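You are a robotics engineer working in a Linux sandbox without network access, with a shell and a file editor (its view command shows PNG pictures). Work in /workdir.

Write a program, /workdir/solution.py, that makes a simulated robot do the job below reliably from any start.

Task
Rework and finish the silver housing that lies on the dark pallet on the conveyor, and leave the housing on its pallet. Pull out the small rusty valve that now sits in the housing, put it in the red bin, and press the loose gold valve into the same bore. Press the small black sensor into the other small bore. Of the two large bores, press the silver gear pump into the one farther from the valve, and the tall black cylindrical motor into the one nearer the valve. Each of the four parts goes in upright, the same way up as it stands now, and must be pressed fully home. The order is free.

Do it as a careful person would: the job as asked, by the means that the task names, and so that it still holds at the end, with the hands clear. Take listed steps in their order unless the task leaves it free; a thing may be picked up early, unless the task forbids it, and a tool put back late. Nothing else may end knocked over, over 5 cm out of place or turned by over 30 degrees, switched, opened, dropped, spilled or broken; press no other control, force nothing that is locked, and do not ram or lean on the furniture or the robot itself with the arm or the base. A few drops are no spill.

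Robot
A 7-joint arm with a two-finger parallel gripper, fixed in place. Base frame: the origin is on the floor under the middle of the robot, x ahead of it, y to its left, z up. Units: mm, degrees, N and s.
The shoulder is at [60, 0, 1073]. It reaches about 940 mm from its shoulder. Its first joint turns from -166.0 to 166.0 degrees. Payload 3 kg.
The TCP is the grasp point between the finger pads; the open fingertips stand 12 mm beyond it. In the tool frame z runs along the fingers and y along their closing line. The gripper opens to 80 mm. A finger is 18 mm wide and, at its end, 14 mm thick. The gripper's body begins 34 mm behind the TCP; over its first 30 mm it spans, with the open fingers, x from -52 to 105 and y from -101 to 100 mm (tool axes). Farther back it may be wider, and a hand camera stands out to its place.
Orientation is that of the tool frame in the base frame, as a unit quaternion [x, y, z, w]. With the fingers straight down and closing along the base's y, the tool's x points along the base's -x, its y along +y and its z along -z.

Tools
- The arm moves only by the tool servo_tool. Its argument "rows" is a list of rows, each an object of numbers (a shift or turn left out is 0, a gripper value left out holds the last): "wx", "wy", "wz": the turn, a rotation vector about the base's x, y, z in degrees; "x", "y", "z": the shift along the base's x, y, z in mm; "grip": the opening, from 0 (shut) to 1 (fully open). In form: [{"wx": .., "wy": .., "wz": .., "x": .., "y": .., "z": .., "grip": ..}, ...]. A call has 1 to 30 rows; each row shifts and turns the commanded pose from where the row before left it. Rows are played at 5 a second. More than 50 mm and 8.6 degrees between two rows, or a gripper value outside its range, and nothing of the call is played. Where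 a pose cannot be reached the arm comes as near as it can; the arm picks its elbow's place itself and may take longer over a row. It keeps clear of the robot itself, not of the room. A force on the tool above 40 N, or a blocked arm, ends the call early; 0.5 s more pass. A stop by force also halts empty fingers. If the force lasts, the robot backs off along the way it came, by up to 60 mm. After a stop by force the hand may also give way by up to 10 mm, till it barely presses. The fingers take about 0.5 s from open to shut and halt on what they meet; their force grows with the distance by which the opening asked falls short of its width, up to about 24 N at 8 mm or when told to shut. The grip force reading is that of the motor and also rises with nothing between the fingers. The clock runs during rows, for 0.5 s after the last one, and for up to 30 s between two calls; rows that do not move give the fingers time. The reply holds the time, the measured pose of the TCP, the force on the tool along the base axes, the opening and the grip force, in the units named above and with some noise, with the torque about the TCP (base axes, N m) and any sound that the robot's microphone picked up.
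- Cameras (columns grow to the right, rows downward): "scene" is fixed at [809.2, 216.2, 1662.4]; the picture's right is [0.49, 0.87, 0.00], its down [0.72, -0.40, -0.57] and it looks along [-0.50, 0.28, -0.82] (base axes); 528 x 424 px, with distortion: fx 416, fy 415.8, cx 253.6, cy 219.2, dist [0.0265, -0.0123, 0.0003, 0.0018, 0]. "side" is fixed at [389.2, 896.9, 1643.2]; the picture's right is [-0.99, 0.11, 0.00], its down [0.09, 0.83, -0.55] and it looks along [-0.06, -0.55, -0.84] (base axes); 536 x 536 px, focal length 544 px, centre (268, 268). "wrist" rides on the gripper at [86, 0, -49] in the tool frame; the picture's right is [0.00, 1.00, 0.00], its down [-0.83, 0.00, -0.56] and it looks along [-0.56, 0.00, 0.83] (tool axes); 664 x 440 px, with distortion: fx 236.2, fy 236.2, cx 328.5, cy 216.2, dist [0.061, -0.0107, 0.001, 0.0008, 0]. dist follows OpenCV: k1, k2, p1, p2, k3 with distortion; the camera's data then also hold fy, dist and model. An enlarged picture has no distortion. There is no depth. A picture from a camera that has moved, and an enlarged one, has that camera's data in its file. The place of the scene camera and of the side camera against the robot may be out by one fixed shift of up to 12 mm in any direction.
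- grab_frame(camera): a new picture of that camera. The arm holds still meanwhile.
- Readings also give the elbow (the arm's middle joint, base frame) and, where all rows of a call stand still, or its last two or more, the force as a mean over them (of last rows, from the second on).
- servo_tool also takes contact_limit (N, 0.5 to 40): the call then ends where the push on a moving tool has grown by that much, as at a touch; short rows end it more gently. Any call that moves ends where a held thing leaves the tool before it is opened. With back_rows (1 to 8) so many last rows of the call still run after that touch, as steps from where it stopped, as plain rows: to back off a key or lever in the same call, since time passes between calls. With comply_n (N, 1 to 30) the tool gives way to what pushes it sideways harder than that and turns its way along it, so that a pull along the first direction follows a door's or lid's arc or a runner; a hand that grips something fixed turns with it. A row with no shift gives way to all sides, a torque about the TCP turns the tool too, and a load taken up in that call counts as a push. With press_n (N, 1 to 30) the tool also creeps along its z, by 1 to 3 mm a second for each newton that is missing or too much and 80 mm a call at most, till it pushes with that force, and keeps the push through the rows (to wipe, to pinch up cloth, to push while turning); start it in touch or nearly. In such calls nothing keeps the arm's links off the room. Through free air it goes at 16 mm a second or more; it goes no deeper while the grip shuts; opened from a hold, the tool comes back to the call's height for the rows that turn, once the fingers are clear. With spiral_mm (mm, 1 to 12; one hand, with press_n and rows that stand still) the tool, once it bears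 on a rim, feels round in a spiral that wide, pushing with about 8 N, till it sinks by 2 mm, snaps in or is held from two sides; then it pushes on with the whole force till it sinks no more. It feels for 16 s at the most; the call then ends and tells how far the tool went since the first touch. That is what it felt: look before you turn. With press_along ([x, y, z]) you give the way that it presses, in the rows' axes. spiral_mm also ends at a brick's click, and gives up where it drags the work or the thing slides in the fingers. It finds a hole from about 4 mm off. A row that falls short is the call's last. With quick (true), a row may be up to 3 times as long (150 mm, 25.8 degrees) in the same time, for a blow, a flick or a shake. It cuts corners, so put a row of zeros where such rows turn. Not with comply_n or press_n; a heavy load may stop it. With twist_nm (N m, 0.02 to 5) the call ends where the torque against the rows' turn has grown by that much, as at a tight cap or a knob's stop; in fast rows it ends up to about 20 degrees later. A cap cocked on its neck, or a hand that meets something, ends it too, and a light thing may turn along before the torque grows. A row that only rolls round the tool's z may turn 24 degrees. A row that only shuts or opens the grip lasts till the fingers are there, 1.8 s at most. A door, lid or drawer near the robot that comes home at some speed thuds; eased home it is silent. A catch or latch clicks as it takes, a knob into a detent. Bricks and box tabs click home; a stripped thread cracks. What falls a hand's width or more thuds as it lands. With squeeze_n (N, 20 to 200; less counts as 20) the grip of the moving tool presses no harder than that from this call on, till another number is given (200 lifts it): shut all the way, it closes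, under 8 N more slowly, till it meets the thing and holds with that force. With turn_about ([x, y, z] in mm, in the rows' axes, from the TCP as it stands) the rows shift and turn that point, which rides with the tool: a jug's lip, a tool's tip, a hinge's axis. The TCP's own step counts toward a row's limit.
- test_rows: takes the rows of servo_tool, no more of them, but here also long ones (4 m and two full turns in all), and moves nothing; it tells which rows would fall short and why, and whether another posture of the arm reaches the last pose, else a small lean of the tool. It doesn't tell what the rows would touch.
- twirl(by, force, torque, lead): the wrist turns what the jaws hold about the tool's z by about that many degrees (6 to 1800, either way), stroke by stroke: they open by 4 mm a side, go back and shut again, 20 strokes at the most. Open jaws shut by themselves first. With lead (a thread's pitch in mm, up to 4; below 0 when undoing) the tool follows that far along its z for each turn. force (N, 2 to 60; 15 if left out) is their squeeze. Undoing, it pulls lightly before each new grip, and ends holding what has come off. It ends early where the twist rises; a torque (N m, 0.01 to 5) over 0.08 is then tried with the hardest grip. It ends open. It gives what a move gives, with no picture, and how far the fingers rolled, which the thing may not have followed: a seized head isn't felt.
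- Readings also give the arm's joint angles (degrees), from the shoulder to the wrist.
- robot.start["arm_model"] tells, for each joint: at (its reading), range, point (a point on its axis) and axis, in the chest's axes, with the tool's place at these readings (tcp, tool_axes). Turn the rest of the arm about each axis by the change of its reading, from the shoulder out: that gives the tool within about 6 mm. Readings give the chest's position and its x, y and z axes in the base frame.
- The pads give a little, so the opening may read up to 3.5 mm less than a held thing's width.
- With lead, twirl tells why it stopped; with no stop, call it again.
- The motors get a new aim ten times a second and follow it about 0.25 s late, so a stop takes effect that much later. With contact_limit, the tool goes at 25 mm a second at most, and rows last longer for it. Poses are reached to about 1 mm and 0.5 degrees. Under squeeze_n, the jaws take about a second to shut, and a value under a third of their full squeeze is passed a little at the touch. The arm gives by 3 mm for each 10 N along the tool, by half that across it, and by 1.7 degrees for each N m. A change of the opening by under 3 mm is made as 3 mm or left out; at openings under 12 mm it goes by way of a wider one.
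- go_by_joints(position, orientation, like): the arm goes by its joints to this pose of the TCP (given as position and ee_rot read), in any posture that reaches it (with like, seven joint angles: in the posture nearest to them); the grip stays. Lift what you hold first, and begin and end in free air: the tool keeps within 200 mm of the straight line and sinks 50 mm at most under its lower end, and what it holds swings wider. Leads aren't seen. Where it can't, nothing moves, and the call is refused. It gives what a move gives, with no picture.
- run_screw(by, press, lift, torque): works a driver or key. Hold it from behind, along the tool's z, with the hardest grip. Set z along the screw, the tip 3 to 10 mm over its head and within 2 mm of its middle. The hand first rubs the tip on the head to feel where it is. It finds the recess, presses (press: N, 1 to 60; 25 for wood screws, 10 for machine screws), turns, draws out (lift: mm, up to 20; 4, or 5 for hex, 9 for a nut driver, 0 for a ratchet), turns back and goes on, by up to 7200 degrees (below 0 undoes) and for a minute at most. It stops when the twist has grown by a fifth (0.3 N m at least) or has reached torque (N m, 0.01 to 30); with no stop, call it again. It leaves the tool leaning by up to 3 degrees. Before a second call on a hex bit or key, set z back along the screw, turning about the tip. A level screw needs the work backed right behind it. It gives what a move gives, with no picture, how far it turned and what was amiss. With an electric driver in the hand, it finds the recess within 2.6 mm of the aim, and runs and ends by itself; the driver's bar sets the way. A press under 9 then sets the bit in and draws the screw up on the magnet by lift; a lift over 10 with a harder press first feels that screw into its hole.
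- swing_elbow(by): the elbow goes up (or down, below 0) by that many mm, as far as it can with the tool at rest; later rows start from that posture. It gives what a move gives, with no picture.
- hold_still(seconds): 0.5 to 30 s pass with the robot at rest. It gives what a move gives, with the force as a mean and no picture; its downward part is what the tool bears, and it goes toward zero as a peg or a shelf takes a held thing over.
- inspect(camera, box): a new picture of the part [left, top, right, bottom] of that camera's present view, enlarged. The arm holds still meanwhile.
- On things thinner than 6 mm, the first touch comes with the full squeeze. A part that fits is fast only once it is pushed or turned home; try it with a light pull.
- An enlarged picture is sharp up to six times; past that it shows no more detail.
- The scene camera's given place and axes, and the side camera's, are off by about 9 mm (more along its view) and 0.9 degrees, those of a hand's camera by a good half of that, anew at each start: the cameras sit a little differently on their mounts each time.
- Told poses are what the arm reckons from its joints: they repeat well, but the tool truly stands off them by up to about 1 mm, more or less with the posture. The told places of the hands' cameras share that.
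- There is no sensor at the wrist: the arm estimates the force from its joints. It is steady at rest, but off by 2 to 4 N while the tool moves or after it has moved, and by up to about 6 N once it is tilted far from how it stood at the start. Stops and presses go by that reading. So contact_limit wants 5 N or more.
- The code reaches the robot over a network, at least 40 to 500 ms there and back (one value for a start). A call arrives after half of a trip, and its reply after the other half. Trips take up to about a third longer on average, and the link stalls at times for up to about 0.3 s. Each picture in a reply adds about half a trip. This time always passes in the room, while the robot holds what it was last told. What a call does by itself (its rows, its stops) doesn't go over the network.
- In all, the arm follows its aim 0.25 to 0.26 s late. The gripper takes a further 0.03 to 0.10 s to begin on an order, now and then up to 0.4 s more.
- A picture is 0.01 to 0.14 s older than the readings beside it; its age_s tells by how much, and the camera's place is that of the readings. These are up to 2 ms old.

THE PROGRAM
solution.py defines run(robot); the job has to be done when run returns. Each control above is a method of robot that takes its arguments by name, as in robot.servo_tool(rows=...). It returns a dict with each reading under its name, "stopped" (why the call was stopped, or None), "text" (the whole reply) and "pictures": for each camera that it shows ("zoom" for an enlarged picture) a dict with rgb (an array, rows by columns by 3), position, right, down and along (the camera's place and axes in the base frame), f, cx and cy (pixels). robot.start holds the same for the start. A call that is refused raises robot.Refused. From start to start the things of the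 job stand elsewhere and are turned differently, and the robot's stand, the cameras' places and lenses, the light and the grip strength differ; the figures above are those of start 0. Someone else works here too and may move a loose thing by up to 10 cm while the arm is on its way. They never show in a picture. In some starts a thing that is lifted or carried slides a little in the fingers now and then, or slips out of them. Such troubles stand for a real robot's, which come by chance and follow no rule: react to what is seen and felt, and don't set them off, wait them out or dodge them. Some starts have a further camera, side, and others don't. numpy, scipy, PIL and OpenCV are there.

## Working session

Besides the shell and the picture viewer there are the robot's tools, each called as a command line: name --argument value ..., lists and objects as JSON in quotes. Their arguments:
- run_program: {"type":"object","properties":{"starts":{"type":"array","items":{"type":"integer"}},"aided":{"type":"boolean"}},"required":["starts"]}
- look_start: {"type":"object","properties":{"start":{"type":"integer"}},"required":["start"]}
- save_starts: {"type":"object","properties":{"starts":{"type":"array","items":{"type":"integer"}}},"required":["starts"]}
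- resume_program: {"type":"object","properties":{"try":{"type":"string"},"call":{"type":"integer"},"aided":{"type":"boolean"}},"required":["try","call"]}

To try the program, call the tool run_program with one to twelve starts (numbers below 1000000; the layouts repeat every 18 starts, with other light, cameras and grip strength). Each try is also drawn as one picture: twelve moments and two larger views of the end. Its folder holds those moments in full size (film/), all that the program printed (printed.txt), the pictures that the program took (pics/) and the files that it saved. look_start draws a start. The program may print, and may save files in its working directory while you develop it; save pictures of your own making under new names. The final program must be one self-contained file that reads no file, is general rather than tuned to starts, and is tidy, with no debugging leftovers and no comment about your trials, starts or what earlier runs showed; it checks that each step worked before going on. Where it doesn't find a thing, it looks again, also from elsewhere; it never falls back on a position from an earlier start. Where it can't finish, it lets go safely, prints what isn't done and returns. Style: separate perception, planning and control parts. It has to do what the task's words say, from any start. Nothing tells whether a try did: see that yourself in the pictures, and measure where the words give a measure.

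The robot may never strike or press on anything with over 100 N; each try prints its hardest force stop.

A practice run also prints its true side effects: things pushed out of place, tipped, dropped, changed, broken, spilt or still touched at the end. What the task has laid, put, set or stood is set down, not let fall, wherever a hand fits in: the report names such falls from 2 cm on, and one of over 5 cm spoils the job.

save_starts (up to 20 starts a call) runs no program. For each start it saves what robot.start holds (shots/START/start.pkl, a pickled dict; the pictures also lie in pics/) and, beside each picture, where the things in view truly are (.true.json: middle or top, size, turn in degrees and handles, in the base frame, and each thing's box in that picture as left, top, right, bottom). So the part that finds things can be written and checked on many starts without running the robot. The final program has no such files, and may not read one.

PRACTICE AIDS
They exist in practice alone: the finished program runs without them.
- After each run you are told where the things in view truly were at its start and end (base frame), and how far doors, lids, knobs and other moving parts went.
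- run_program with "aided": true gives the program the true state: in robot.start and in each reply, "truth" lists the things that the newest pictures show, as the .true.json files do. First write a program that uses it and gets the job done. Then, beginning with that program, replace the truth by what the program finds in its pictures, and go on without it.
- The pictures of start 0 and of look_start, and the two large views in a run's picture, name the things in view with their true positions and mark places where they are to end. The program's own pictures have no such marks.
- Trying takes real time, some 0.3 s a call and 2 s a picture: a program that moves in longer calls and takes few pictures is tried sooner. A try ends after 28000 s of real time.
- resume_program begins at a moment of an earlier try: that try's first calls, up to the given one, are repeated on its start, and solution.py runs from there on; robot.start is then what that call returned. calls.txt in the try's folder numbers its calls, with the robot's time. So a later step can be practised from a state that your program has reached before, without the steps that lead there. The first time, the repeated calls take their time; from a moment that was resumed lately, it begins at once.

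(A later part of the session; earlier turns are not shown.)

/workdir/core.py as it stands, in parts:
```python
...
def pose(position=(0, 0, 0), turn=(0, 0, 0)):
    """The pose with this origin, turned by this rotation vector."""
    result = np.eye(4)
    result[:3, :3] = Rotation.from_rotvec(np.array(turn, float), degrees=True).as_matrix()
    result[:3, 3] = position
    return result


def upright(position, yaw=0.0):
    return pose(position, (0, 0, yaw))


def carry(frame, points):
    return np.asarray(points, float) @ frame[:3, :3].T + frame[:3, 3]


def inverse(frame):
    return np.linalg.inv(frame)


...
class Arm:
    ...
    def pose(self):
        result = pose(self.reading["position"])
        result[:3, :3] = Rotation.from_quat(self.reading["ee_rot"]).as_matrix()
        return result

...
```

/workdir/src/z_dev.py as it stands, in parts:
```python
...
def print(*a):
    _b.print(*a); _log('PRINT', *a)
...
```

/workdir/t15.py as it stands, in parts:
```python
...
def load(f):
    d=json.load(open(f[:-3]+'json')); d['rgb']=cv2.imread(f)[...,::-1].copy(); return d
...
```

View /workdir/view/fall.png

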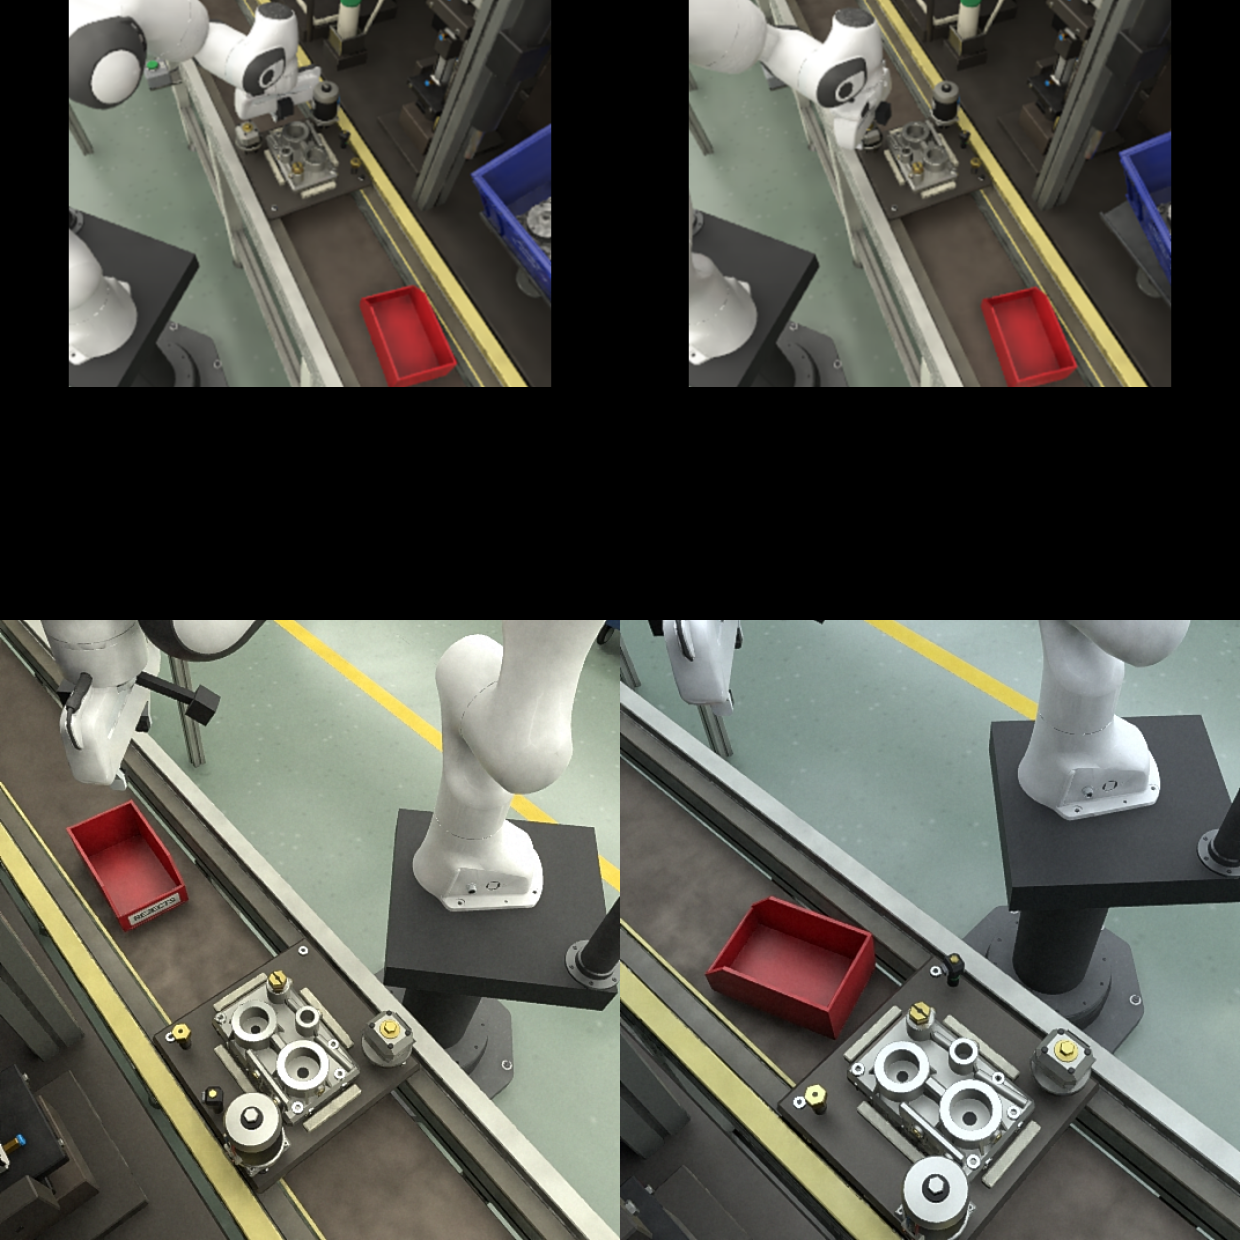

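```bash
cd /workdir && export OMP_NUM_THREADS=1 && python - <<'EOF'
import json,glob,numpy as np
from core import *
seen={}
for s in range(18):
    T={}
    for f in glob.glob(f'shots/{s}/pics/*.true.json'):
        d=json.load(open(f)); d=d if isinstance(d,list) else d.get('things',d)
        for t in d: T.setdefault(t['name'],[]).append(t)
    b=T['sensor bore of housing four four one six'][0]['top']; H=upright(b,-45)@pose((0,36,-22))
    for n,L in T.items():
        for t in L:
            if 'centre' in t and any(k in n for k in('crate','screwdriver','grease')): seen.setdefault((n,tuple(np.round(carry(inverse(H),t['centre'])/10).astype(int)*10)),t)
for (n,c),t in seen.items(): print(n,[int(x) for x in c],{k:v for k,v in t.items() if k not in('name','box','centre')})
EOF
```

```text
hanging air screwdriver four [310, 130, 480] {'handles': [[674.0, 514.0, 1295.0]], 'moves': 'slides', 'axis': [0.0, 0.0, -1.0], 'now': -0.0, 'shut_open': [0.0, 200.0]}
parts crate [450, 340, 250] {'size': [260.0, 340.0, 200.0], 'yaw': -45.0, 'tilt': 28, 'foot_top_z': [959.0, 1296.0]}
```

```bash
cd /workdir && ls && cat build.sh && wc -l src/*.py && cat src/a_model.py
```

```text
__pycache__
build.sh
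cal.py
core.py
devlib.py
drops.py
dv.py
edit.py
exp1.py
exp2.py
exp3.py
exp4.py
exp5.py
exp6.py
exp7.py
layouts.py
m.txt
mont.py
p.txt
pics
runs
s.txt
shots
solution.py
src
start0
t10.py
t11.py
t12.py
t13.py
t14.py
t15.py
t2.py
t3.py
t4.py
t5.py
t6.py
t7.py
t8.py
t9.py
t_model.py
view
x_drop.py
x_probe.py
#!/bin/bash
cd /workdir; cat src/a_model.py src/b_percept.py src/c_plan.py src/d_control.py src/e_job.py > core.py
if [ "$1" = final ]; then cp core.py solution.py; else cat core.py src/z_dev.py $2 > solution.py; fi
python -c "import solution"
  374 src/a_model.py
  344 src/b_percept.py
  341 src/c_plan.py
  107 src/d_control.py
  395 src/e_job.py
   78 src/z_dev.py
 1639 total
"""Reworks a hydraulic housing: swaps its valve and fits the sensor, the pump and the motor.

The file has five parts: geometry and models, perception, planning, control and the job.
Lengths are in mm, angles in degrees and forces in N. A pose is a 4 x 4 matrix.
"""
import heapq
import itertools
from collections import Counter
from dataclasses import dataclass, field, replace
from functools import cached_property, lru_cache

import cv2
import numpy as np
from scipy.fft import fft2, ifft2
from scipy.optimize import least_squares, minimize
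from scipy.spatial import ConvexHull
from scipy.spatial.transform import Rotation

# ======================================================================================
# Geometry and models
# ======================================================================================

UP = np.array([0.0, 0.0, 1.0])


def pose(position=(0, 0, 0), turn=(0, 0, 0)):
    """The pose with this origin, turned by this rotation vector."""
    result = np.eye(4)
    result[:3, :3] = Rotation.from_rotvec(np.array(turn, float), degrees=True).as_matrix()
    result[:3, 3] = position
    return result


def upright(position, yaw=0.0):
    return pose(position, (0, 0, yaw))


def carry(frame, points):
    return np.asarray(points, float) @ frame[:3, :3].T + frame[:3, 3]


def inverse(frame):
    return np.linalg.inv(frame)


def shifted(frame, by):
    result = frame.copy()
    result[:3, 3] += by
    return result


def at_height(frame, z):
    return shifted(frame, UP * (z - frame[2, 3]))


def gap(first, second):
    return float(np.linalg.norm(first[:3, 3] - second[:3, 3]))


def bearing(vector):
    return float(np.degrees(np.arctan2(vector[1], vector[0])))


def yaw_of(frame):
    return bearing(frame[:3, 0])


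def lean_of(frame):
    return float(np.degrees(np.arccos(np.clip(frame[2, 2], -1, 1))))


def turn_between(start, end):
    return Rotation.from_matrix(end[:3, :3] @ start[:3, :3].T).as_rotvec(degrees=True)


def wrap(angle, low=-180.0):
    return (angle - low) % 360.0 + low


def ring(radius, z, sides=24, centre=(0, 0)):
    angle = np.arange(sides) * 2 * np.pi / sides
    return np.c_[centre[0] + radius * np.cos(angle), centre[1] + radius * np.sin(angle),
                 np.full(sides, z)]


def cylinder(radius, bottom, top, sides=24, centre=(0, 0)):
    return np.vstack([ring(radius, bottom, sides, centre), ring(radius, top, sides, centre)])


def block(xs, ys, zs):
    return np.array(list(itertools.product(xs, ys, zs)), float)


def bevelled_block(half_x, half_y, bottom, top, bevel):
    x, y = (-half_x, half_x), (-half_y, half_y)
    inner_x, inner_y = (bevel - half_x, half_x - bevel), (bevel - half_y, half_y - bevel)
    inner_z = (bottom + bevel, top - bevel)
    return np.vstack([block(x, inner_y, inner_z), block(inner_x, y, inner_z),
                      block(inner_x, inner_y, (bottom, top))])


def hexagon(radius, bottom, top, bevel):
    return np.vstack([cylinder(radius - bevel, bottom, top, 6),
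                      cylinder(radius, bottom + bevel, top - bevel, 6)])


def surface_points(solids, spacing):
    """Points spread over the faces of convex solids, with all their corners."""
    points = []
    for corners in solids:
        for triangle in corners[ConvexHull(corners).simplices]:
            count = int(np.linalg.norm(np.ptp(triangle, axis=0)) / spacing) + 2
            shares = block(*[np.linspace(0, 1, count)] * 2, (0,))
            shares[:, 2] = 1 - shares.sum(1)
            points.append(shares[shares[:, 2] > -1e-9] @ triangle)
    points = np.vstack(points)
    _, kept = np.unique(np.round(points / spacing), axis=0, return_index=True)
    return np.vstack([points[kept], *solids])


class Shape:
    """How a thing looks that is made of convex solids, each given by its corners."""

    CREASE = np.cos(np.radians(25))

    def __init__(self, *solids, spacing=1.5):
        self.corners = np.vstack(solids)
        self.planes, samples = [], []
        for corners in solids:
            hull = ConvexHull(corners)
            self.planes.append(np.unique(hull.equations.round(5), axis=0))
            samples.extend(self._edge_samples(hull, spacing))
        self.points, self.tangents, self.left, self.right = map(np.array, zip(*samples))
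        self.creased = (self.left * self.right).sum(1) < self.CREASE

    @staticmethod
    def _edge_samples(hull, spacing):
        normals = hull.equations[:, :3]
        for facet, neighbours in enumerate(hull.neighbors):
            for corner, other in enumerate(neighbours):
                if other > facet and normals[facet] @ normals[other] < 0.9999:
                    start, end = hull.points[np.delete(hull.simplices[facet], corner)]
                    length = np.linalg.norm(end - start)
                    count = max(1, int(length / spacing))
                    for share in (np.arange(count) + 0.5) / count:
                        yield (start + share * (end - start), (end - start) / length,
                               normals[facet], normals[other])

    def hides(self, points, eye):
        """Which of the points lie behind the shape as seen from the eye (shape's frame)."""
        hidden = np.zeros(len(points), bool)
        for planes in self.planes:
            outside = points @ planes[:, :3].T + planes[:, 3] + 0.2
            rate = (eye - points) @ planes[:, :3].T
            share = -outside / np.where(np.abs(rate) < 1e-9, 1e-9, rate)
            enters = np.where(rate < 0, share, 0).max(1).clip(0)
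            leaves = np.where(rate >= 0, share, 1).min(1).clip(None, 1)
            hidden |= enters < leaves
        return hidden

    def outline(self, eye):
        """Points and tangents of the creases and silhouettes that show from the eye."""
        sight = eye - self.points
        left, right = (sight * self.left).sum(1) > 0, (sight * self.right).sum(1) > 0
        shows = np.flatnonzero((left != right) | (left & self.creased))
        shows = shows[~self.hides(self.points[shows], eye)]
        return self.points[shows], self.tangents[shows]

    def layers(self):
        """The level edges that show from above, as (height, points, tangents) for each height."""
        points, tangents = self.outline(1e4 * UP)
        heights = np.where(np.abs(tangents[:, 2]) < 0.1, np.round(points[:, 2]), np.nan)
        groups = [heights == height for height in np.unique(heights[np.isfinite(heights)])]
        return [(points[group, 2].mean(), points[group], tangents[group]) for group in groups]


class Rims(Shape):
    """The ring faces of the housing's bores: its only edges that are matched."""

    def __init__(self, bores):
        super().__init__(*[cylinder(bore.outer, 0, RIM_HEIGHT, centre=bore.centre)
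                           for bore in bores], spacing=50)
        circles = [(bore.centre, radius) for bore in bores for radius in (bore.inner, bore.outer)]
        self.points = np.vstack([ring(radius, RIM_HEIGHT, int(3 * radius), centre)
                                 for centre, radius in circles])
        self.tangents = np.vstack([np.cross(UP, ring(1, 0, int(3 * radius)))
                                   for _, radius in circles])
        self.rim_corners = self.corners[self.corners[:, 2] > 0][::3]

    def outline(self, eye):
        return self.points, self.tangents


@dataclass(frozen=True)
class Bore:
    """A bore in the housing's frame, whose origin is the middle of the housing's underside."""
    centre: tuple
    inner: float
    outer: float


@dataclass(frozen=True, eq=False)
class Part:
    """A part in its own frame: the origin is the middle of its foot, and z is its axis."""
    name: str
    shape: Shape
    stem_radius: float
    radius: float          # of the head, which is all that stands above the stem
    height: float
    period: float          # it looks alike after this turn about its axis
    closings: range        # the directions along which the fingers may close on it
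    width: float           # between the fingers
    tip_heights: tuple     # how far over its foot the fingertips may end, best first


RIM_HEIGHT = 50.0
STEM_LENGTH = 28.0
SEAT_HEIGHT = RIM_HEIGHT - STEM_LENGTH
SMALL_BORES = (Bore((58.0, -34.0), 9.2, 14.0), Bore((0.0, -36.0), 9.2, 14.0))
LARGE_BORES = (Bore((-45.0, 5.0), 21.2, 29.9), Bore((35.0, 18.0), 18.2, 26.9))
HOUSING = Rims(SMALL_BORES + LARGE_BORES)

VALVE_SHAPE = Shape(cylinder(7, 0, 28), cylinder(7.5, 8, 10), cylinder(7.5, 21.3, 23.3),
                    hexagon(11.55, 28, 42.8, 1.2), cylinder(3, 42, 43), spacing=1.0)
SENSOR_SHAPE = Shape(cylinder(6.8, 0, 29), cylinder(7.4, 17.5, 19.3),
                     bevelled_block(11, 10, 28.5, 48.6, 4), hexagon(4.9, 48.6, 52.5, 0.9),
                     bevelled_block(6, 4, 35, 43.5, 1.2) + (0, -10, 0), spacing=1.0)
PUMP_SHAPE = Shape(cylinder(19, 0, 28), cylinder(19.4, 11.5, 14),
                   np.vstack([cylinder(30.9, 29.3, 35.1), ring(29.7, 36.5)]),
                   bevelled_block(25, 22, 36.6, 72.5, 8), cylinder(12, 72, 74),
                   hexagon(7.5, 74, 81.9, 1.4),
                   *[cylinder(3.4, 71, 74.5, 16, (x, y)) for x in (-16, 16) for y in (-13, 13)])
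MOTOR_SHAPE = Shape(cylinder(16, 0, 28), cylinder(30.8, 28, 39.7), cylinder(28.8, 39.7, 97.3),
                    np.vstack([cylinder(29.3, 97.3, 107), ring(26.5, 113.3)]),
                    cylinder(11, 113.3, 118.5), hexagon(7.5, 118.5, 126.2, 0.7), spacing=2.5)

OLD_VALVE = Part("rusty valve", VALVE_SHAPE, 7, 11.6, 43, 60, range(30, 360, 60), 20, (30,))
VALVE = Part("gold valve", VALVE_SHAPE, 7, 11.6, 43, 60, range(30, 360, 60), 20, (30,))
SENSOR = Part("sensor", SENSOR_SHAPE, 7, 14, 53, 180, range(0, 360, 90), 21, (30, 36))
PUMP = Part("gear pump", PUMP_SHAPE, 19, 31, 82, 180, range(0, 360, 90), 60, (44, 54))
MOTOR = Part("motor", MOTOR_SHAPE, 16, 32, 127, 60, range(0, 360, 15), 60, (87, 96))
NEW_PARTS = (VALVE, SENSOR, PUMP, MOTOR)
ALL_PARTS = (MOTOR, PUMP, SENSOR, OLD_VALVE, VALVE)

# The bin's frame has its origin in the middle of its underside and its low front towards -x.
BIN = Shape(np.vstack([block((-85, 85), (-55, 55), (0, 40)), block((-50, 85), (-55, 55), (78,))]),
            spacing=4)
BIN_FLOOR = 3.5

# The hand, in the tool's frame.
FULL_OPENING = 80.0
FINGERTIP = 12.0
FINGER_HALF_WIDTH = 9.0
HAND_CAMERA = np.array([86.0, 0.0, -49.0])
HAND_BODY = (block((-21, 21), (-102, 102), (-110, -34)), block((-52, -29), (-25, 25), (-82, -45)),
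             block((78, 110), (-15, 15), (-84, -49)), block((28, 85), (-6, 6), (-100, -68)))
WRIST = (cylinder(46, -200, -105, 12), cylinder(56, -280, -160, 12))


def fingers(opening):
    """The solids of both fingers: a pad and a shank each."""
    half = opening / 2
    pad = block((-9, 9), (half, half + 14), (-8, FINGERTIP))
    shank = np.vstack([block((-9, 9), (half + 1, half + 15), (-8,)),
                       block((-10.5, 10.5), (half + 1, half + 27), (-34, -24))])
    return [pad, shank, pad * (1, -1, 1), shank * (1, -1, 1)]


@dataclass(frozen=True)
class Column:
    """An upright obstacle over a rectangle that is widened all round by `rounding`."""
    frame: np.ndarray
    half: tuple
    top: float
    rounding: float = 0.0
    bottom: float = -1e4


def slab(frame, xs, ys, top, bottom=-1e4):
    """The column between these limits in an upright frame."""
    middle = frame @ pose((np.mean(xs), np.mean(ys), 0))
    return Column(middle, (np.ptp(xs) / 2, np.ptp(ys) / 2), frame[2, 3] + top, 0.0,
                  frame[2, 3] + bottom)


def footprint(part, frame):
    """The column that a standing or lying part takes up."""
    top = carry(frame, part.shape.corners)[:, 2].max()
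    if lean_of(frame) < 15:
        return Column(upright(carry(frame, (0, 0, STEM_LENGTH))), (0, 0), top, part.radius)
    middle = upright(carry(frame, (0, 0, part.height / 2)), bearing(frame[:3, 2]))
    return Column(middle, (part.height / 2, part.radius), top)


# The conveyor's frame has its origin under the housing, x along the line and y away from the robot.
USUAL_HEIGHTS = (876, 836, 916, 796, 956)       # of the pallet's top, in the order searched
PALLET_HALF = (120, 125)
TRAY_DEPTH = 66
LINE = (-2000, 2000)


@dataclass
class World:
    """Where things were last seen. A part that is held or lost is not among `parts`."""
    housing: np.ndarray
    parts: dict = field(default_factory=dict)
    bin: np.ndarray = None
    bores: dict = field(default_factory=dict)
    done: set = field(default_factory=set)

    @property
    def conveyor(self):
        place, yaw = self.housing[:3, 3], yaw_of(self.housing)
        return upright(place, yaw + 90 * round(wrap(bearing(place) - 90 - yaw) / 90))

    def seat(self, bore):
        """The pose of a part that is home in this bore."""
        return self.housing @ pose((*bore.centre, SEAT_HEIGHT))

    def assign_bores(self, valve_bore):
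        nearer, farther = sorted(LARGE_BORES, key=lambda bore: gap(self.seat(bore),
                                                                   self.seat(valve_bore)))
        other, = (bore for bore in SMALL_BORES if bore != valve_bore)
        self.bores = {OLD_VALVE: valve_bore, VALVE: valve_bore, SENSOR: other, PUMP: farther,
                      MOTOR: nearer}

    def in_bore(self, part):
        if part not in self.parts or part not in self.bores:
            return False
        aside = self.parts[part][:2, 3] - self.seat(self.bores[part])[:2, 3]
        return np.linalg.norm(aside) < 4 and lean_of(self.parts[part]) < 15

    def in_bin(self, point):
        return self.bin is not None and all(np.abs(carry(inverse(self.bin), point)[:2]) < (82, 52))

    def supports(self):
        """The level tops on which a thing can rest."""
        line = self.conveyor
        x, y = PALLET_HALF
        return [slab(line, (-x, x), (-y, y), 0), slab(line, LINE, (-90, 90), -TRAY_DEPTH),
                slab(line, LINE, (-130, -90), -16), slab(line, LINE, (90, 140), -16),
                slab(line, LINE, (-165, -130), 0), slab(line, LINE, (140, 400), 24),
                slab(self.housing, (-85, 85), (-55, 55), 40)]

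    def fixtures(self):
        """All that stands on the conveyor besides the parts."""
        columns = self.supports() + [slab(self.housing, (-100, 100), (-72, 72), 12)]
        columns += [Column(self.seat(bore), (0, 0), self.housing[2, 3] + RIM_HEIGHT, bore.outer)
                    for bore in SMALL_BORES + LARGE_BORES]
        if self.bin is not None:
            columns += [slab(self.bin, (-85, 85), (-55, -50), 78),
                        slab(self.bin, (-85, 85), (50, 55), 78),
                        slab(self.bin, (80, 85), (-55, 55), 78),
                        slab(self.bin, (-85, -80), (-55, 55), 42)]
        return columns

    def machinery(self):
        """What rises behind the conveyor or hangs over it."""
        line = self.conveyor
        return [slab(line, LINE, (240, 1000), 1000), slab(line, (170, 2000), (195, 1000), 1000),
                slab(line, (270, 360), (100, 200), 1000, 330)]

    def obstacles(self, but=None):
        return self.fixtures() + [footprint(part, frame) for part, frame in self.parts.items()
                                  if part is not but]

    def blockers(self, but=None):
        """The shapes that may hide a thing, with their poses."""
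        shapes = [(part.shape, frame) for part, frame in self.parts.items() if part is not but]
        return shapes if but is HOUSING else shapes + [(HOUSING, self.housing)]


class Setback(Exception):
    """A step did not go as planned; the job goes on from a fresh look."""
```

```bash
cd /workdir && cat src/b_percept.py
```

```text
# ======================================================================================
# Perception: from pictures to poses
# ======================================================================================

SURE = 0.4                 # edge support from which a pose counts as seen
# How far a fitted pose may stray from its guess: three shifts, then three turns.
STANDING = np.array([3, 3, 0.01, 0.01, 0.01, 8])
LYING = np.array([4, 4, 4, 8, 8, 20])
MOUNT_ERROR = np.array([5, 5, 12, 0.7, 0.7, 0.7])
NO_SHIFT = np.zeros((1, 3))


def nudge(step):
    return pose(step[:3], step[3:6])


def level_shifts(reach, step):
    return block(*[np.arange(-reach, reach + step / 2, step)] * 2, (0,))


def camera_pose(picture):
    result = np.eye(4)
    result[:3] = np.column_stack([picture[key] for key in ("right", "down", "along", "position")])
    return result


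def edge_directions(image, blur):
    """The image's edges as a complex field: twice their normal's angle, saturating in size."""
    smooth = cv2.GaussianBlur(image, (0, 0), blur)
    gradient = cv2.Sobel(smooth, cv2.CV_32F, 1, 0) + 1j * cv2.Sobel(smooth, cv2.CV_32F, 0, 1)
    energy = (np.abs(gradient) ** 2).sum(2)
    floor = max(4 * np.median(energy[energy > 0]) if energy.any() else 0, 0.05 / blur ** 2)
    return ((gradient ** 2).sum(2) / (energy + floor)).astype(np.complex64)


class Lens:
    """A camera's geometry. `mount` corrects its told pose; `blockers` may stand in its way."""

    def __init__(self, picture, told, mount, blockers=()):
        self.size = np.array(picture["rgb"].shape[1::-1])
        self.focal = np.array([picture["f"], picture.get("fy", picture["f"])])
        self.centre = np.array([picture["cx"], picture["cy"]])
        self.distortion = np.array(picture.get("dist", np.zeros(5)), float)
        self.told, self.mount, self.blockers = told, mount, blockers

    @property
    def camera(self):
        return self.told @ self.mount

    @property
    def eye(self):
        return self.camera[:3, 3]

    def project(self, points, mount=None):
        camera = self.camera if mount is None else self.told @ mount
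        local = (np.asarray(points, float) - camera[:3, 3]) @ camera[:3, :3]
        x, y = np.moveaxis(np.clip(local[..., :2] / local[..., 2:].clip(1), -1.7, 1.7), -1, 0)
        k1, k2, p1, p2, k3 = self.distortion
        r2 = x * x + y * y
        radial = 1 + r2 * (k1 + r2 * (k2 + r2 * k3))
        bent = np.stack([x * radial + 2 * p1 * x * y + p2 * (r2 + 2 * x * x),
                         y * radial + p1 * (r2 + 2 * y * y) + 2 * p2 * x * y], -1)
        return self.centre + self.focal * bent

    def on_level(self, pixel, z):
        """The point at height z that shows at this pixel."""
        flat = ((np.array(pixel, float) - self.centre) / self.focal).reshape(1, 1, 2)
        ray = self.camera[:3, :3] @ np.append(cv2.undistortPoints(flat, np.eye(3),
                                                                  self.distortion), 1)
        return self.eye + ray * (z - self.eye[2]) / min(ray[2], -0.1)

    def scale(self, point):
        """Pixels per mm at this point."""
        return self.focal[0] / max((point - self.eye) @ self.camera[:3, 2], 20)

    def shows(self, pixels):
        return ((pixels > 2) & (pixels < self.size - 3)).all(-1)

    def outline(self, shape, frame, others=()):
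        """The shape's edge points that show here (shape's frame), their pixels and normals."""
        points, tangents = shape.outline(carry(inverse(frame), self.eye))
        placed = carry(frame, points)
        pixels = self.project(placed)
        along = self.project(carry(frame, points + 0.1 * tangents)) - pixels
        length = np.linalg.norm(along, axis=1)
        keep = self.shows(pixels) & (length > 0.03 * self.scale(frame[:3, 3]))
        for blocker, place in (*self.blockers, *others):
            back = inverse(place)
            keep &= ~blocker.hides(carry(back, placed), carry(back, self.eye))
        return points[keep], pixels[keep], along[keep, ::-1] * (-1, 1) / length[keep, None]

    def share_in_view(self, shape, frame, others=()):
        whole, _ = shape.outline(carry(inverse(frame), self.eye))
        return len(self.outline(shape, frame, others)[0]) / max(len(whole), 1)


class View(Lens):
    """A picture with the geometry of its camera."""

    def __init__(self, picture, mount, blockers=()):
        super().__init__(picture, camera_pose(picture), mount, blockers)
        self.rgb = picture["rgb"]
        self.tones = np.log(self.rgb.astype(np.float32) + 25)
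        self._fields = {}

    @cached_property
    def smooth(self):
        return cv2.GaussianBlur(self.tones, (0, 0), 0.9)

    def edges(self, blur):
        blur = max(0.8, round(2 * blur) / 2)
        if blur not in self._fields:
            self._fields[blur] = edge_directions(self.tones, blur)
        return self._fields[blur]

    def edges_near(self, pixels, normals, reach):
        """For each pixel the best edge within reach along its normal, and whether there is one."""
        steps = np.arange(-np.ceil(reach) - 1, np.ceil(reach) + 1.1, 0.5)
        profile = 0
        for aside in (-1.5, 0, 1.5):
            start = pixels + aside * normals[:, ::-1] * (-1, 1)
            line = (start[:, None] + steps[:, None] * normals[:, None]).astype(np.float32)
            profile = profile + cv2.remap(self.smooth, line, None, cv2.INTER_LINEAR,
                                          borderMode=cv2.BORDER_REPLICATE) / 3
        slope = 2 * np.linalg.norm(np.gradient(profile, axis=1), axis=2)
        peaks = (slope[:, 1:-1] >= slope[:, :-2]) & (slope[:, 1:-1] > slope[:, 2:])
        merit = peaks * np.sqrt(slope[:, 1:-1]) * np.exp(-0.5 * (steps[1:-1] / reach) ** 2)
        best = merit.argmax(1) + 1
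        found = (merit.max(1) > 0) & (slope[np.arange(len(pixels)), best] > 0.03)
        return pixels + steps[best, None] * normals, found

    def level_edges(self, grid):
        """The picture's edges as they lie on a level grid of points, and where that is in view."""
        pixels = self.project(grid).astype(np.float32)
        cell = self.scale(grid[len(grid) // 2, len(grid) // 2]) * (grid[0, 1, 0] - grid[0, 0, 0])
        image = cv2.GaussianBlur(self.tones, (0, 0), 0.4 * cell) if cell > 1.2 else self.tones
        flat = cv2.remap(image, pixels, None, cv2.INTER_LINEAR, borderMode=cv2.BORDER_REPLICATE)
        shown = self.shows(pixels)
        return edge_directions(flat * shown[..., None], 1.0) * shown, shown

    def red_patches(self):
        """The convex outlines of the red patches, largest first."""
        red, green, blue = np.moveaxis(cv2.blur(self.rgb.astype(np.float32), (3, 3)), 2, 0)
        mask = (red > 1.6 * np.maximum(green, blue) + 10) & (green < 1.35 * blue + 8)
        mask = cv2.morphologyEx(mask.astype(np.uint8), cv2.MORPH_CLOSE, np.ones((7, 7)))
        contours, _ = cv2.findContours(mask, cv2.RETR_EXTERNAL, cv2.CHAIN_APPROX_SIMPLE)
        hulls = [cv2.convexHull(contour)[:, 0].astype(np.float32) for contour in contours]
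        return sorted((hull for hull in hulls if cv2.contourArea(hull) > 200),
                      key=cv2.contourArea, reverse=True)


def edge_support(shape, frame, views, others=(), blur=0.2, shifts=NO_SHIFT):
    """How well the pictures' edges bear out the pose after each shift: 0 by chance, 1 at best."""
    total, count = np.zeros(len(shifts)), 0
    for view in views:
        points, _, normals = view.outline(shape, frame, others)
        pixels = view.project(carry(frame, points) + shifts[:, None])
        column, row = np.moveaxis(np.clip(pixels.round(), 0, view.size - 1).astype(int), -1, 0)
        edges = view.edges(blur * view.scale(frame[:3, 3]))[row, column]
        total += (edges * (normals[:, 0] - 1j * normals[:, 1]) ** 2).real.sum(1)
        count += len(points)
    return total / max(count, 60)


def best_guess(shape, frames, shifts, views, others=(), blur=0.6):
    """Of these poses, each moved by each shift, the one that the pictures bear out best."""
    scores = np.array([edge_support(shape, frame, views, others, blur, shifts) for frame in frames])
    frame, shift = np.unravel_index(scores.argmax(), scores.shape)
    return shifted(frames[frame], shifts[shift])


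def fit_edges(shape, views, state, spread, others=(), reaches=(1.5, 1.0, 0.6, 0.4)):
    """Draws the shape's edges onto the pictures' edges, looking ever less far for them.

    `state` makes the shape's pose and a camera mount (None: as it is) of a vector, whose
    entries are expected to lie within `spread` of zero. Returns the best state.
    """
    vector = np.zeros(len(spread))
    for reach in reaches:
        frame, mount = state(vector)
        matches = []
        for view in views:
            view.mount = view.mount if mount is None else mount
            points, pixels, normals = view.outline(shape, frame, others)
            if len(points):
                scale = view.scale(carry(frame, points.mean(0)))
                targets, found = view.edges_near(pixels, normals, max(reach * scale, 1.2))
                matches.append((view, points[found], targets[found], normals[found] / scale))
        if not matches:
            break

        def misses(trial):
            place, camera = state(trial)
            return np.concatenate([
                ((view.project(carry(place, points), camera) - targets) * normals).sum(1)
                for view, points, targets, normals in matches])

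        miss = misses(vector)
        slopes = np.column_stack([(misses(vector + 0.01 * unit) - miss) / 0.01
                                  for unit in np.eye(len(vector))])
        step = np.zeros(len(vector))
        for _ in range(6):
            weighted = slopes.T / (1 + ((miss + slopes @ step) / (0.4 * reach)) ** 2)
            step = -np.linalg.solve(weighted @ slopes + np.diag(spread ** -2.0),
                                    weighted @ miss + vector * spread ** -2.0)
        vector = vector + step
    return state(vector)


def fit_pose(shape, guess, views, spread, others=(), blur=0.2):
    """The pose near the guess that the pictures show, after its edge support."""
    reaches = np.array([7, 5, 3, 2]) * blur
    frame, _ = fit_edges(shape, views, lambda step: (guess @ nudge(step), None), spread, others,
                         reaches)
    return edge_support(shape, frame, views, others, blur)[0], frame


def match_layers(layers, views, centre, half, yaws, step, count=1, allowed=None):
    """Searches a level square for a pattern of level edges. Gives the best (score, pose) pairs."""
    axis = np.arange(-half, half + step / 2, step)
    grid = np.stack([*np.meshgrid(axis, axis), np.zeros((len(axis),) * 2)], -1) + centre
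    size = cv2.getOptimalDFTSize(len(axis) + int(90 / step))
    spectra = []
    for height, _, _ in layers:
        edges, seen = zip(*[view.level_edges(grid + height * UP) for view in views])
        edges = sum(edges) / np.maximum(sum(seen), min(len(views), 1.5))
        spectra.append(fft2(edges.astype(np.complex64), (size, size)))
    best, best_yaw = np.full(grid.shape[:2], -1.0), np.zeros(grid.shape[:2])
    for yaw in yaws:
        spin, product = np.exp(1j * np.radians(yaw)), 0
        for spectrum, (_, points, tangents) in zip(spectra, layers):
            spots = (points[:, 0] + 1j * points[:, 1]) * spin / step
            kernel = np.zeros((size, size), np.complex64)
            np.add.at(kernel, (spots.imag.round().astype(int), spots.real.round().astype(int)),
                      -((tangents[:, 0] + 1j * tangents[:, 1]) * spin) ** 2)
            product = product + spectrum * fft2(kernel).conj()
        score = ifft2(product).real[:len(axis), :len(axis)]
        best_yaw[score > best] = yaw
        best = np.maximum(best, score)
    best /= sum(len(points) for _, points, _ in layers)
    if allowed is not None:
        best *= allowed(grid.reshape(-1, 3)).reshape(best.shape)
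    found = []
    for _ in range(count):
        row, column = np.unravel_index(best.argmax(), best.shape)
        found.append((best[row, column], upright(grid[row, column], best_yaw[row, column])))
        cv2.circle(best, (int(column), int(row)), int(12 / step), -1, -1)
    return [(score, frame) for score, frame in found if score > 0.1]


def spot_housing(view, height):
    """Scored guesses at the housing in a wide picture."""
    middle = view.on_level(view.centre, height)
    return match_layers(HOUSING.layers(), [view], middle, 500, range(0, 360, 5), 2.0, 2)


def sight_housing(view, guess):
    """The housing's pose as a closer picture from an uncalibrated camera shows it."""
    found = [match for rise in range(-45, 46, 15)
             for match in match_layers(HOUSING.layers(), [view], guess[:3, 3] + rise * UP, 150,
                                       range(0, 360, 3), 1.25)]
    _, frame = max(found, key=lambda match: match[0], default=(0, guess))
    for blur in (0.6, 0.3):
        support, frame = fit_pose(HOUSING, frame, [view], np.array([4, 4, 15, 1, 1, 3]), blur=blur)
    return support, upright(frame[:3, 3], yaw_of(frame))


def calibrate(sightings, housing, mount, height_doubt):
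    """The housing's pose and the hand camera's mount that agree best with all sightings.

    A sighting is a view with the pixels at which it shows the housing's corners.
    """
    def state(vector):
        return housing @ nudge(vector), mount @ nudge(vector[6:])

    def misses(vector):
        frame, camera = state(vector)
        corners = carry(frame, HOUSING.rim_corners)
        return np.concatenate([vector / spread] + [
            (view.project(corners, camera) - pixels).ravel() / view.scale(frame[:3, 3])
            for view, pixels in sightings])

    spread = np.r_[30, 30, height_doubt, 0.01, 0.01, 5, MOUNT_ERROR]
    rough = least_squares(misses, np.zeros(12), loss="soft_l1").x
    views = [view for view, _ in sightings]
    frame, camera = fit_edges(HOUSING, views, lambda step: state(rough + step), spread)
    return edge_support(HOUSING, frame, views, blur=0.3)[0], frame, camera


def spot_standing(part, views, centre, allowed):
    """Scored guesses at the part, standing on a level."""
    layers = [layer for layer in part.shape.layers() if layer[0] > part.height - 25]
    return match_layers(layers, views, centre, 220, range(0, part.period, 10), 1.0, 3, allowed)


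def sight_standing(part, guess, views, others):
    frames = [guess @ upright((0, 0, 0), spin) for spin in range(0, part.period, 6)]
    frame = best_guess(part.shape, frames, level_shifts(6, 0.75), views, others)
    fits = [fit_pose(part.shape, frame @ upright((0, 0, 0), spin), views, STANDING, others)
            for spin in (0, 180)]
    return max(fits, key=lambda fit: fit[0])


def sight_held(part, tool, held, view, others):
    """The part's pose in the tool's frame: as before, unless it has clearly slid or swung."""
    def refined(guess):
        frame, _ = fit_edges(
            part.shape, [view],
            lambda step: (tool @ nudge(step) @ guess @ upright((0, 0, 0), step[6]), None),
            np.array([0.3, 0.3, 0.3, 0.2, 0.5, 0.2, 5]), others)
        return edge_support(part.shape, frame, [view], others)[0], inverse(tool) @ frame

    slides = np.outer(np.arange(-26, 7, 0.75), UP)
    frames = [tool @ pose(turn=(0, swing, 0)) @ held for swing in np.arange(-12, 13, 1.5)]
    moved = refined(inverse(tool) @ best_guess(part.shape, frames, slides, [view], others))
    support, _ = refined(held)
    return moved if moved[0] > support + 0.1 else (support, held)


def spot_bin(view, floor):
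    """Poses of the bin, standing at this height, that would show as the picture's red patches."""
    def misfit(state, patch):
        pixels = view.project(carry(upright((*state[:2], floor), state[2]), BIN.corners))
        hull = cv2.convexHull(np.clip(pixels, 0, view.size).astype(np.float32))
        shared, _ = cv2.intersectConvexConvex(hull, patch)
        return 1 - shared / (cv2.contourArea(hull) + cv2.contourArea(patch) - shared)

    for patch in view.red_patches()[:3]:
        middle = view.on_level((patch.min(0) + patch.max(0)) / 2, floor + 45)[:2]
        starts = [np.array([*middle, yaw]) for yaw in range(0, 360, 45)]
        fits = [minimize(misfit, start, (patch,), "Nelder-Mead", tol=0.2,
                         options={"initial_simplex": start + 15 * np.eye(4, 3)})
                for start in starts]
        best = min(fits, key=lambda fit: fit.fun)
        if best.fun < 0.5:
            yield upright((*best.x[:2], floor), best.x[2])


def sight_bin(guess, view, others=()):
    frames = [guess @ upright((0, 0, 0), end + spin) for end in (0, 180) for spin in (-3, 0, 3)]
    frame = best_guess(BIN, frames, level_shifts(9, 1.5), [view], others, blur=1.5)
    return fit_pose(BIN, frame, [view], STANDING, others, blur=0.6)
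```

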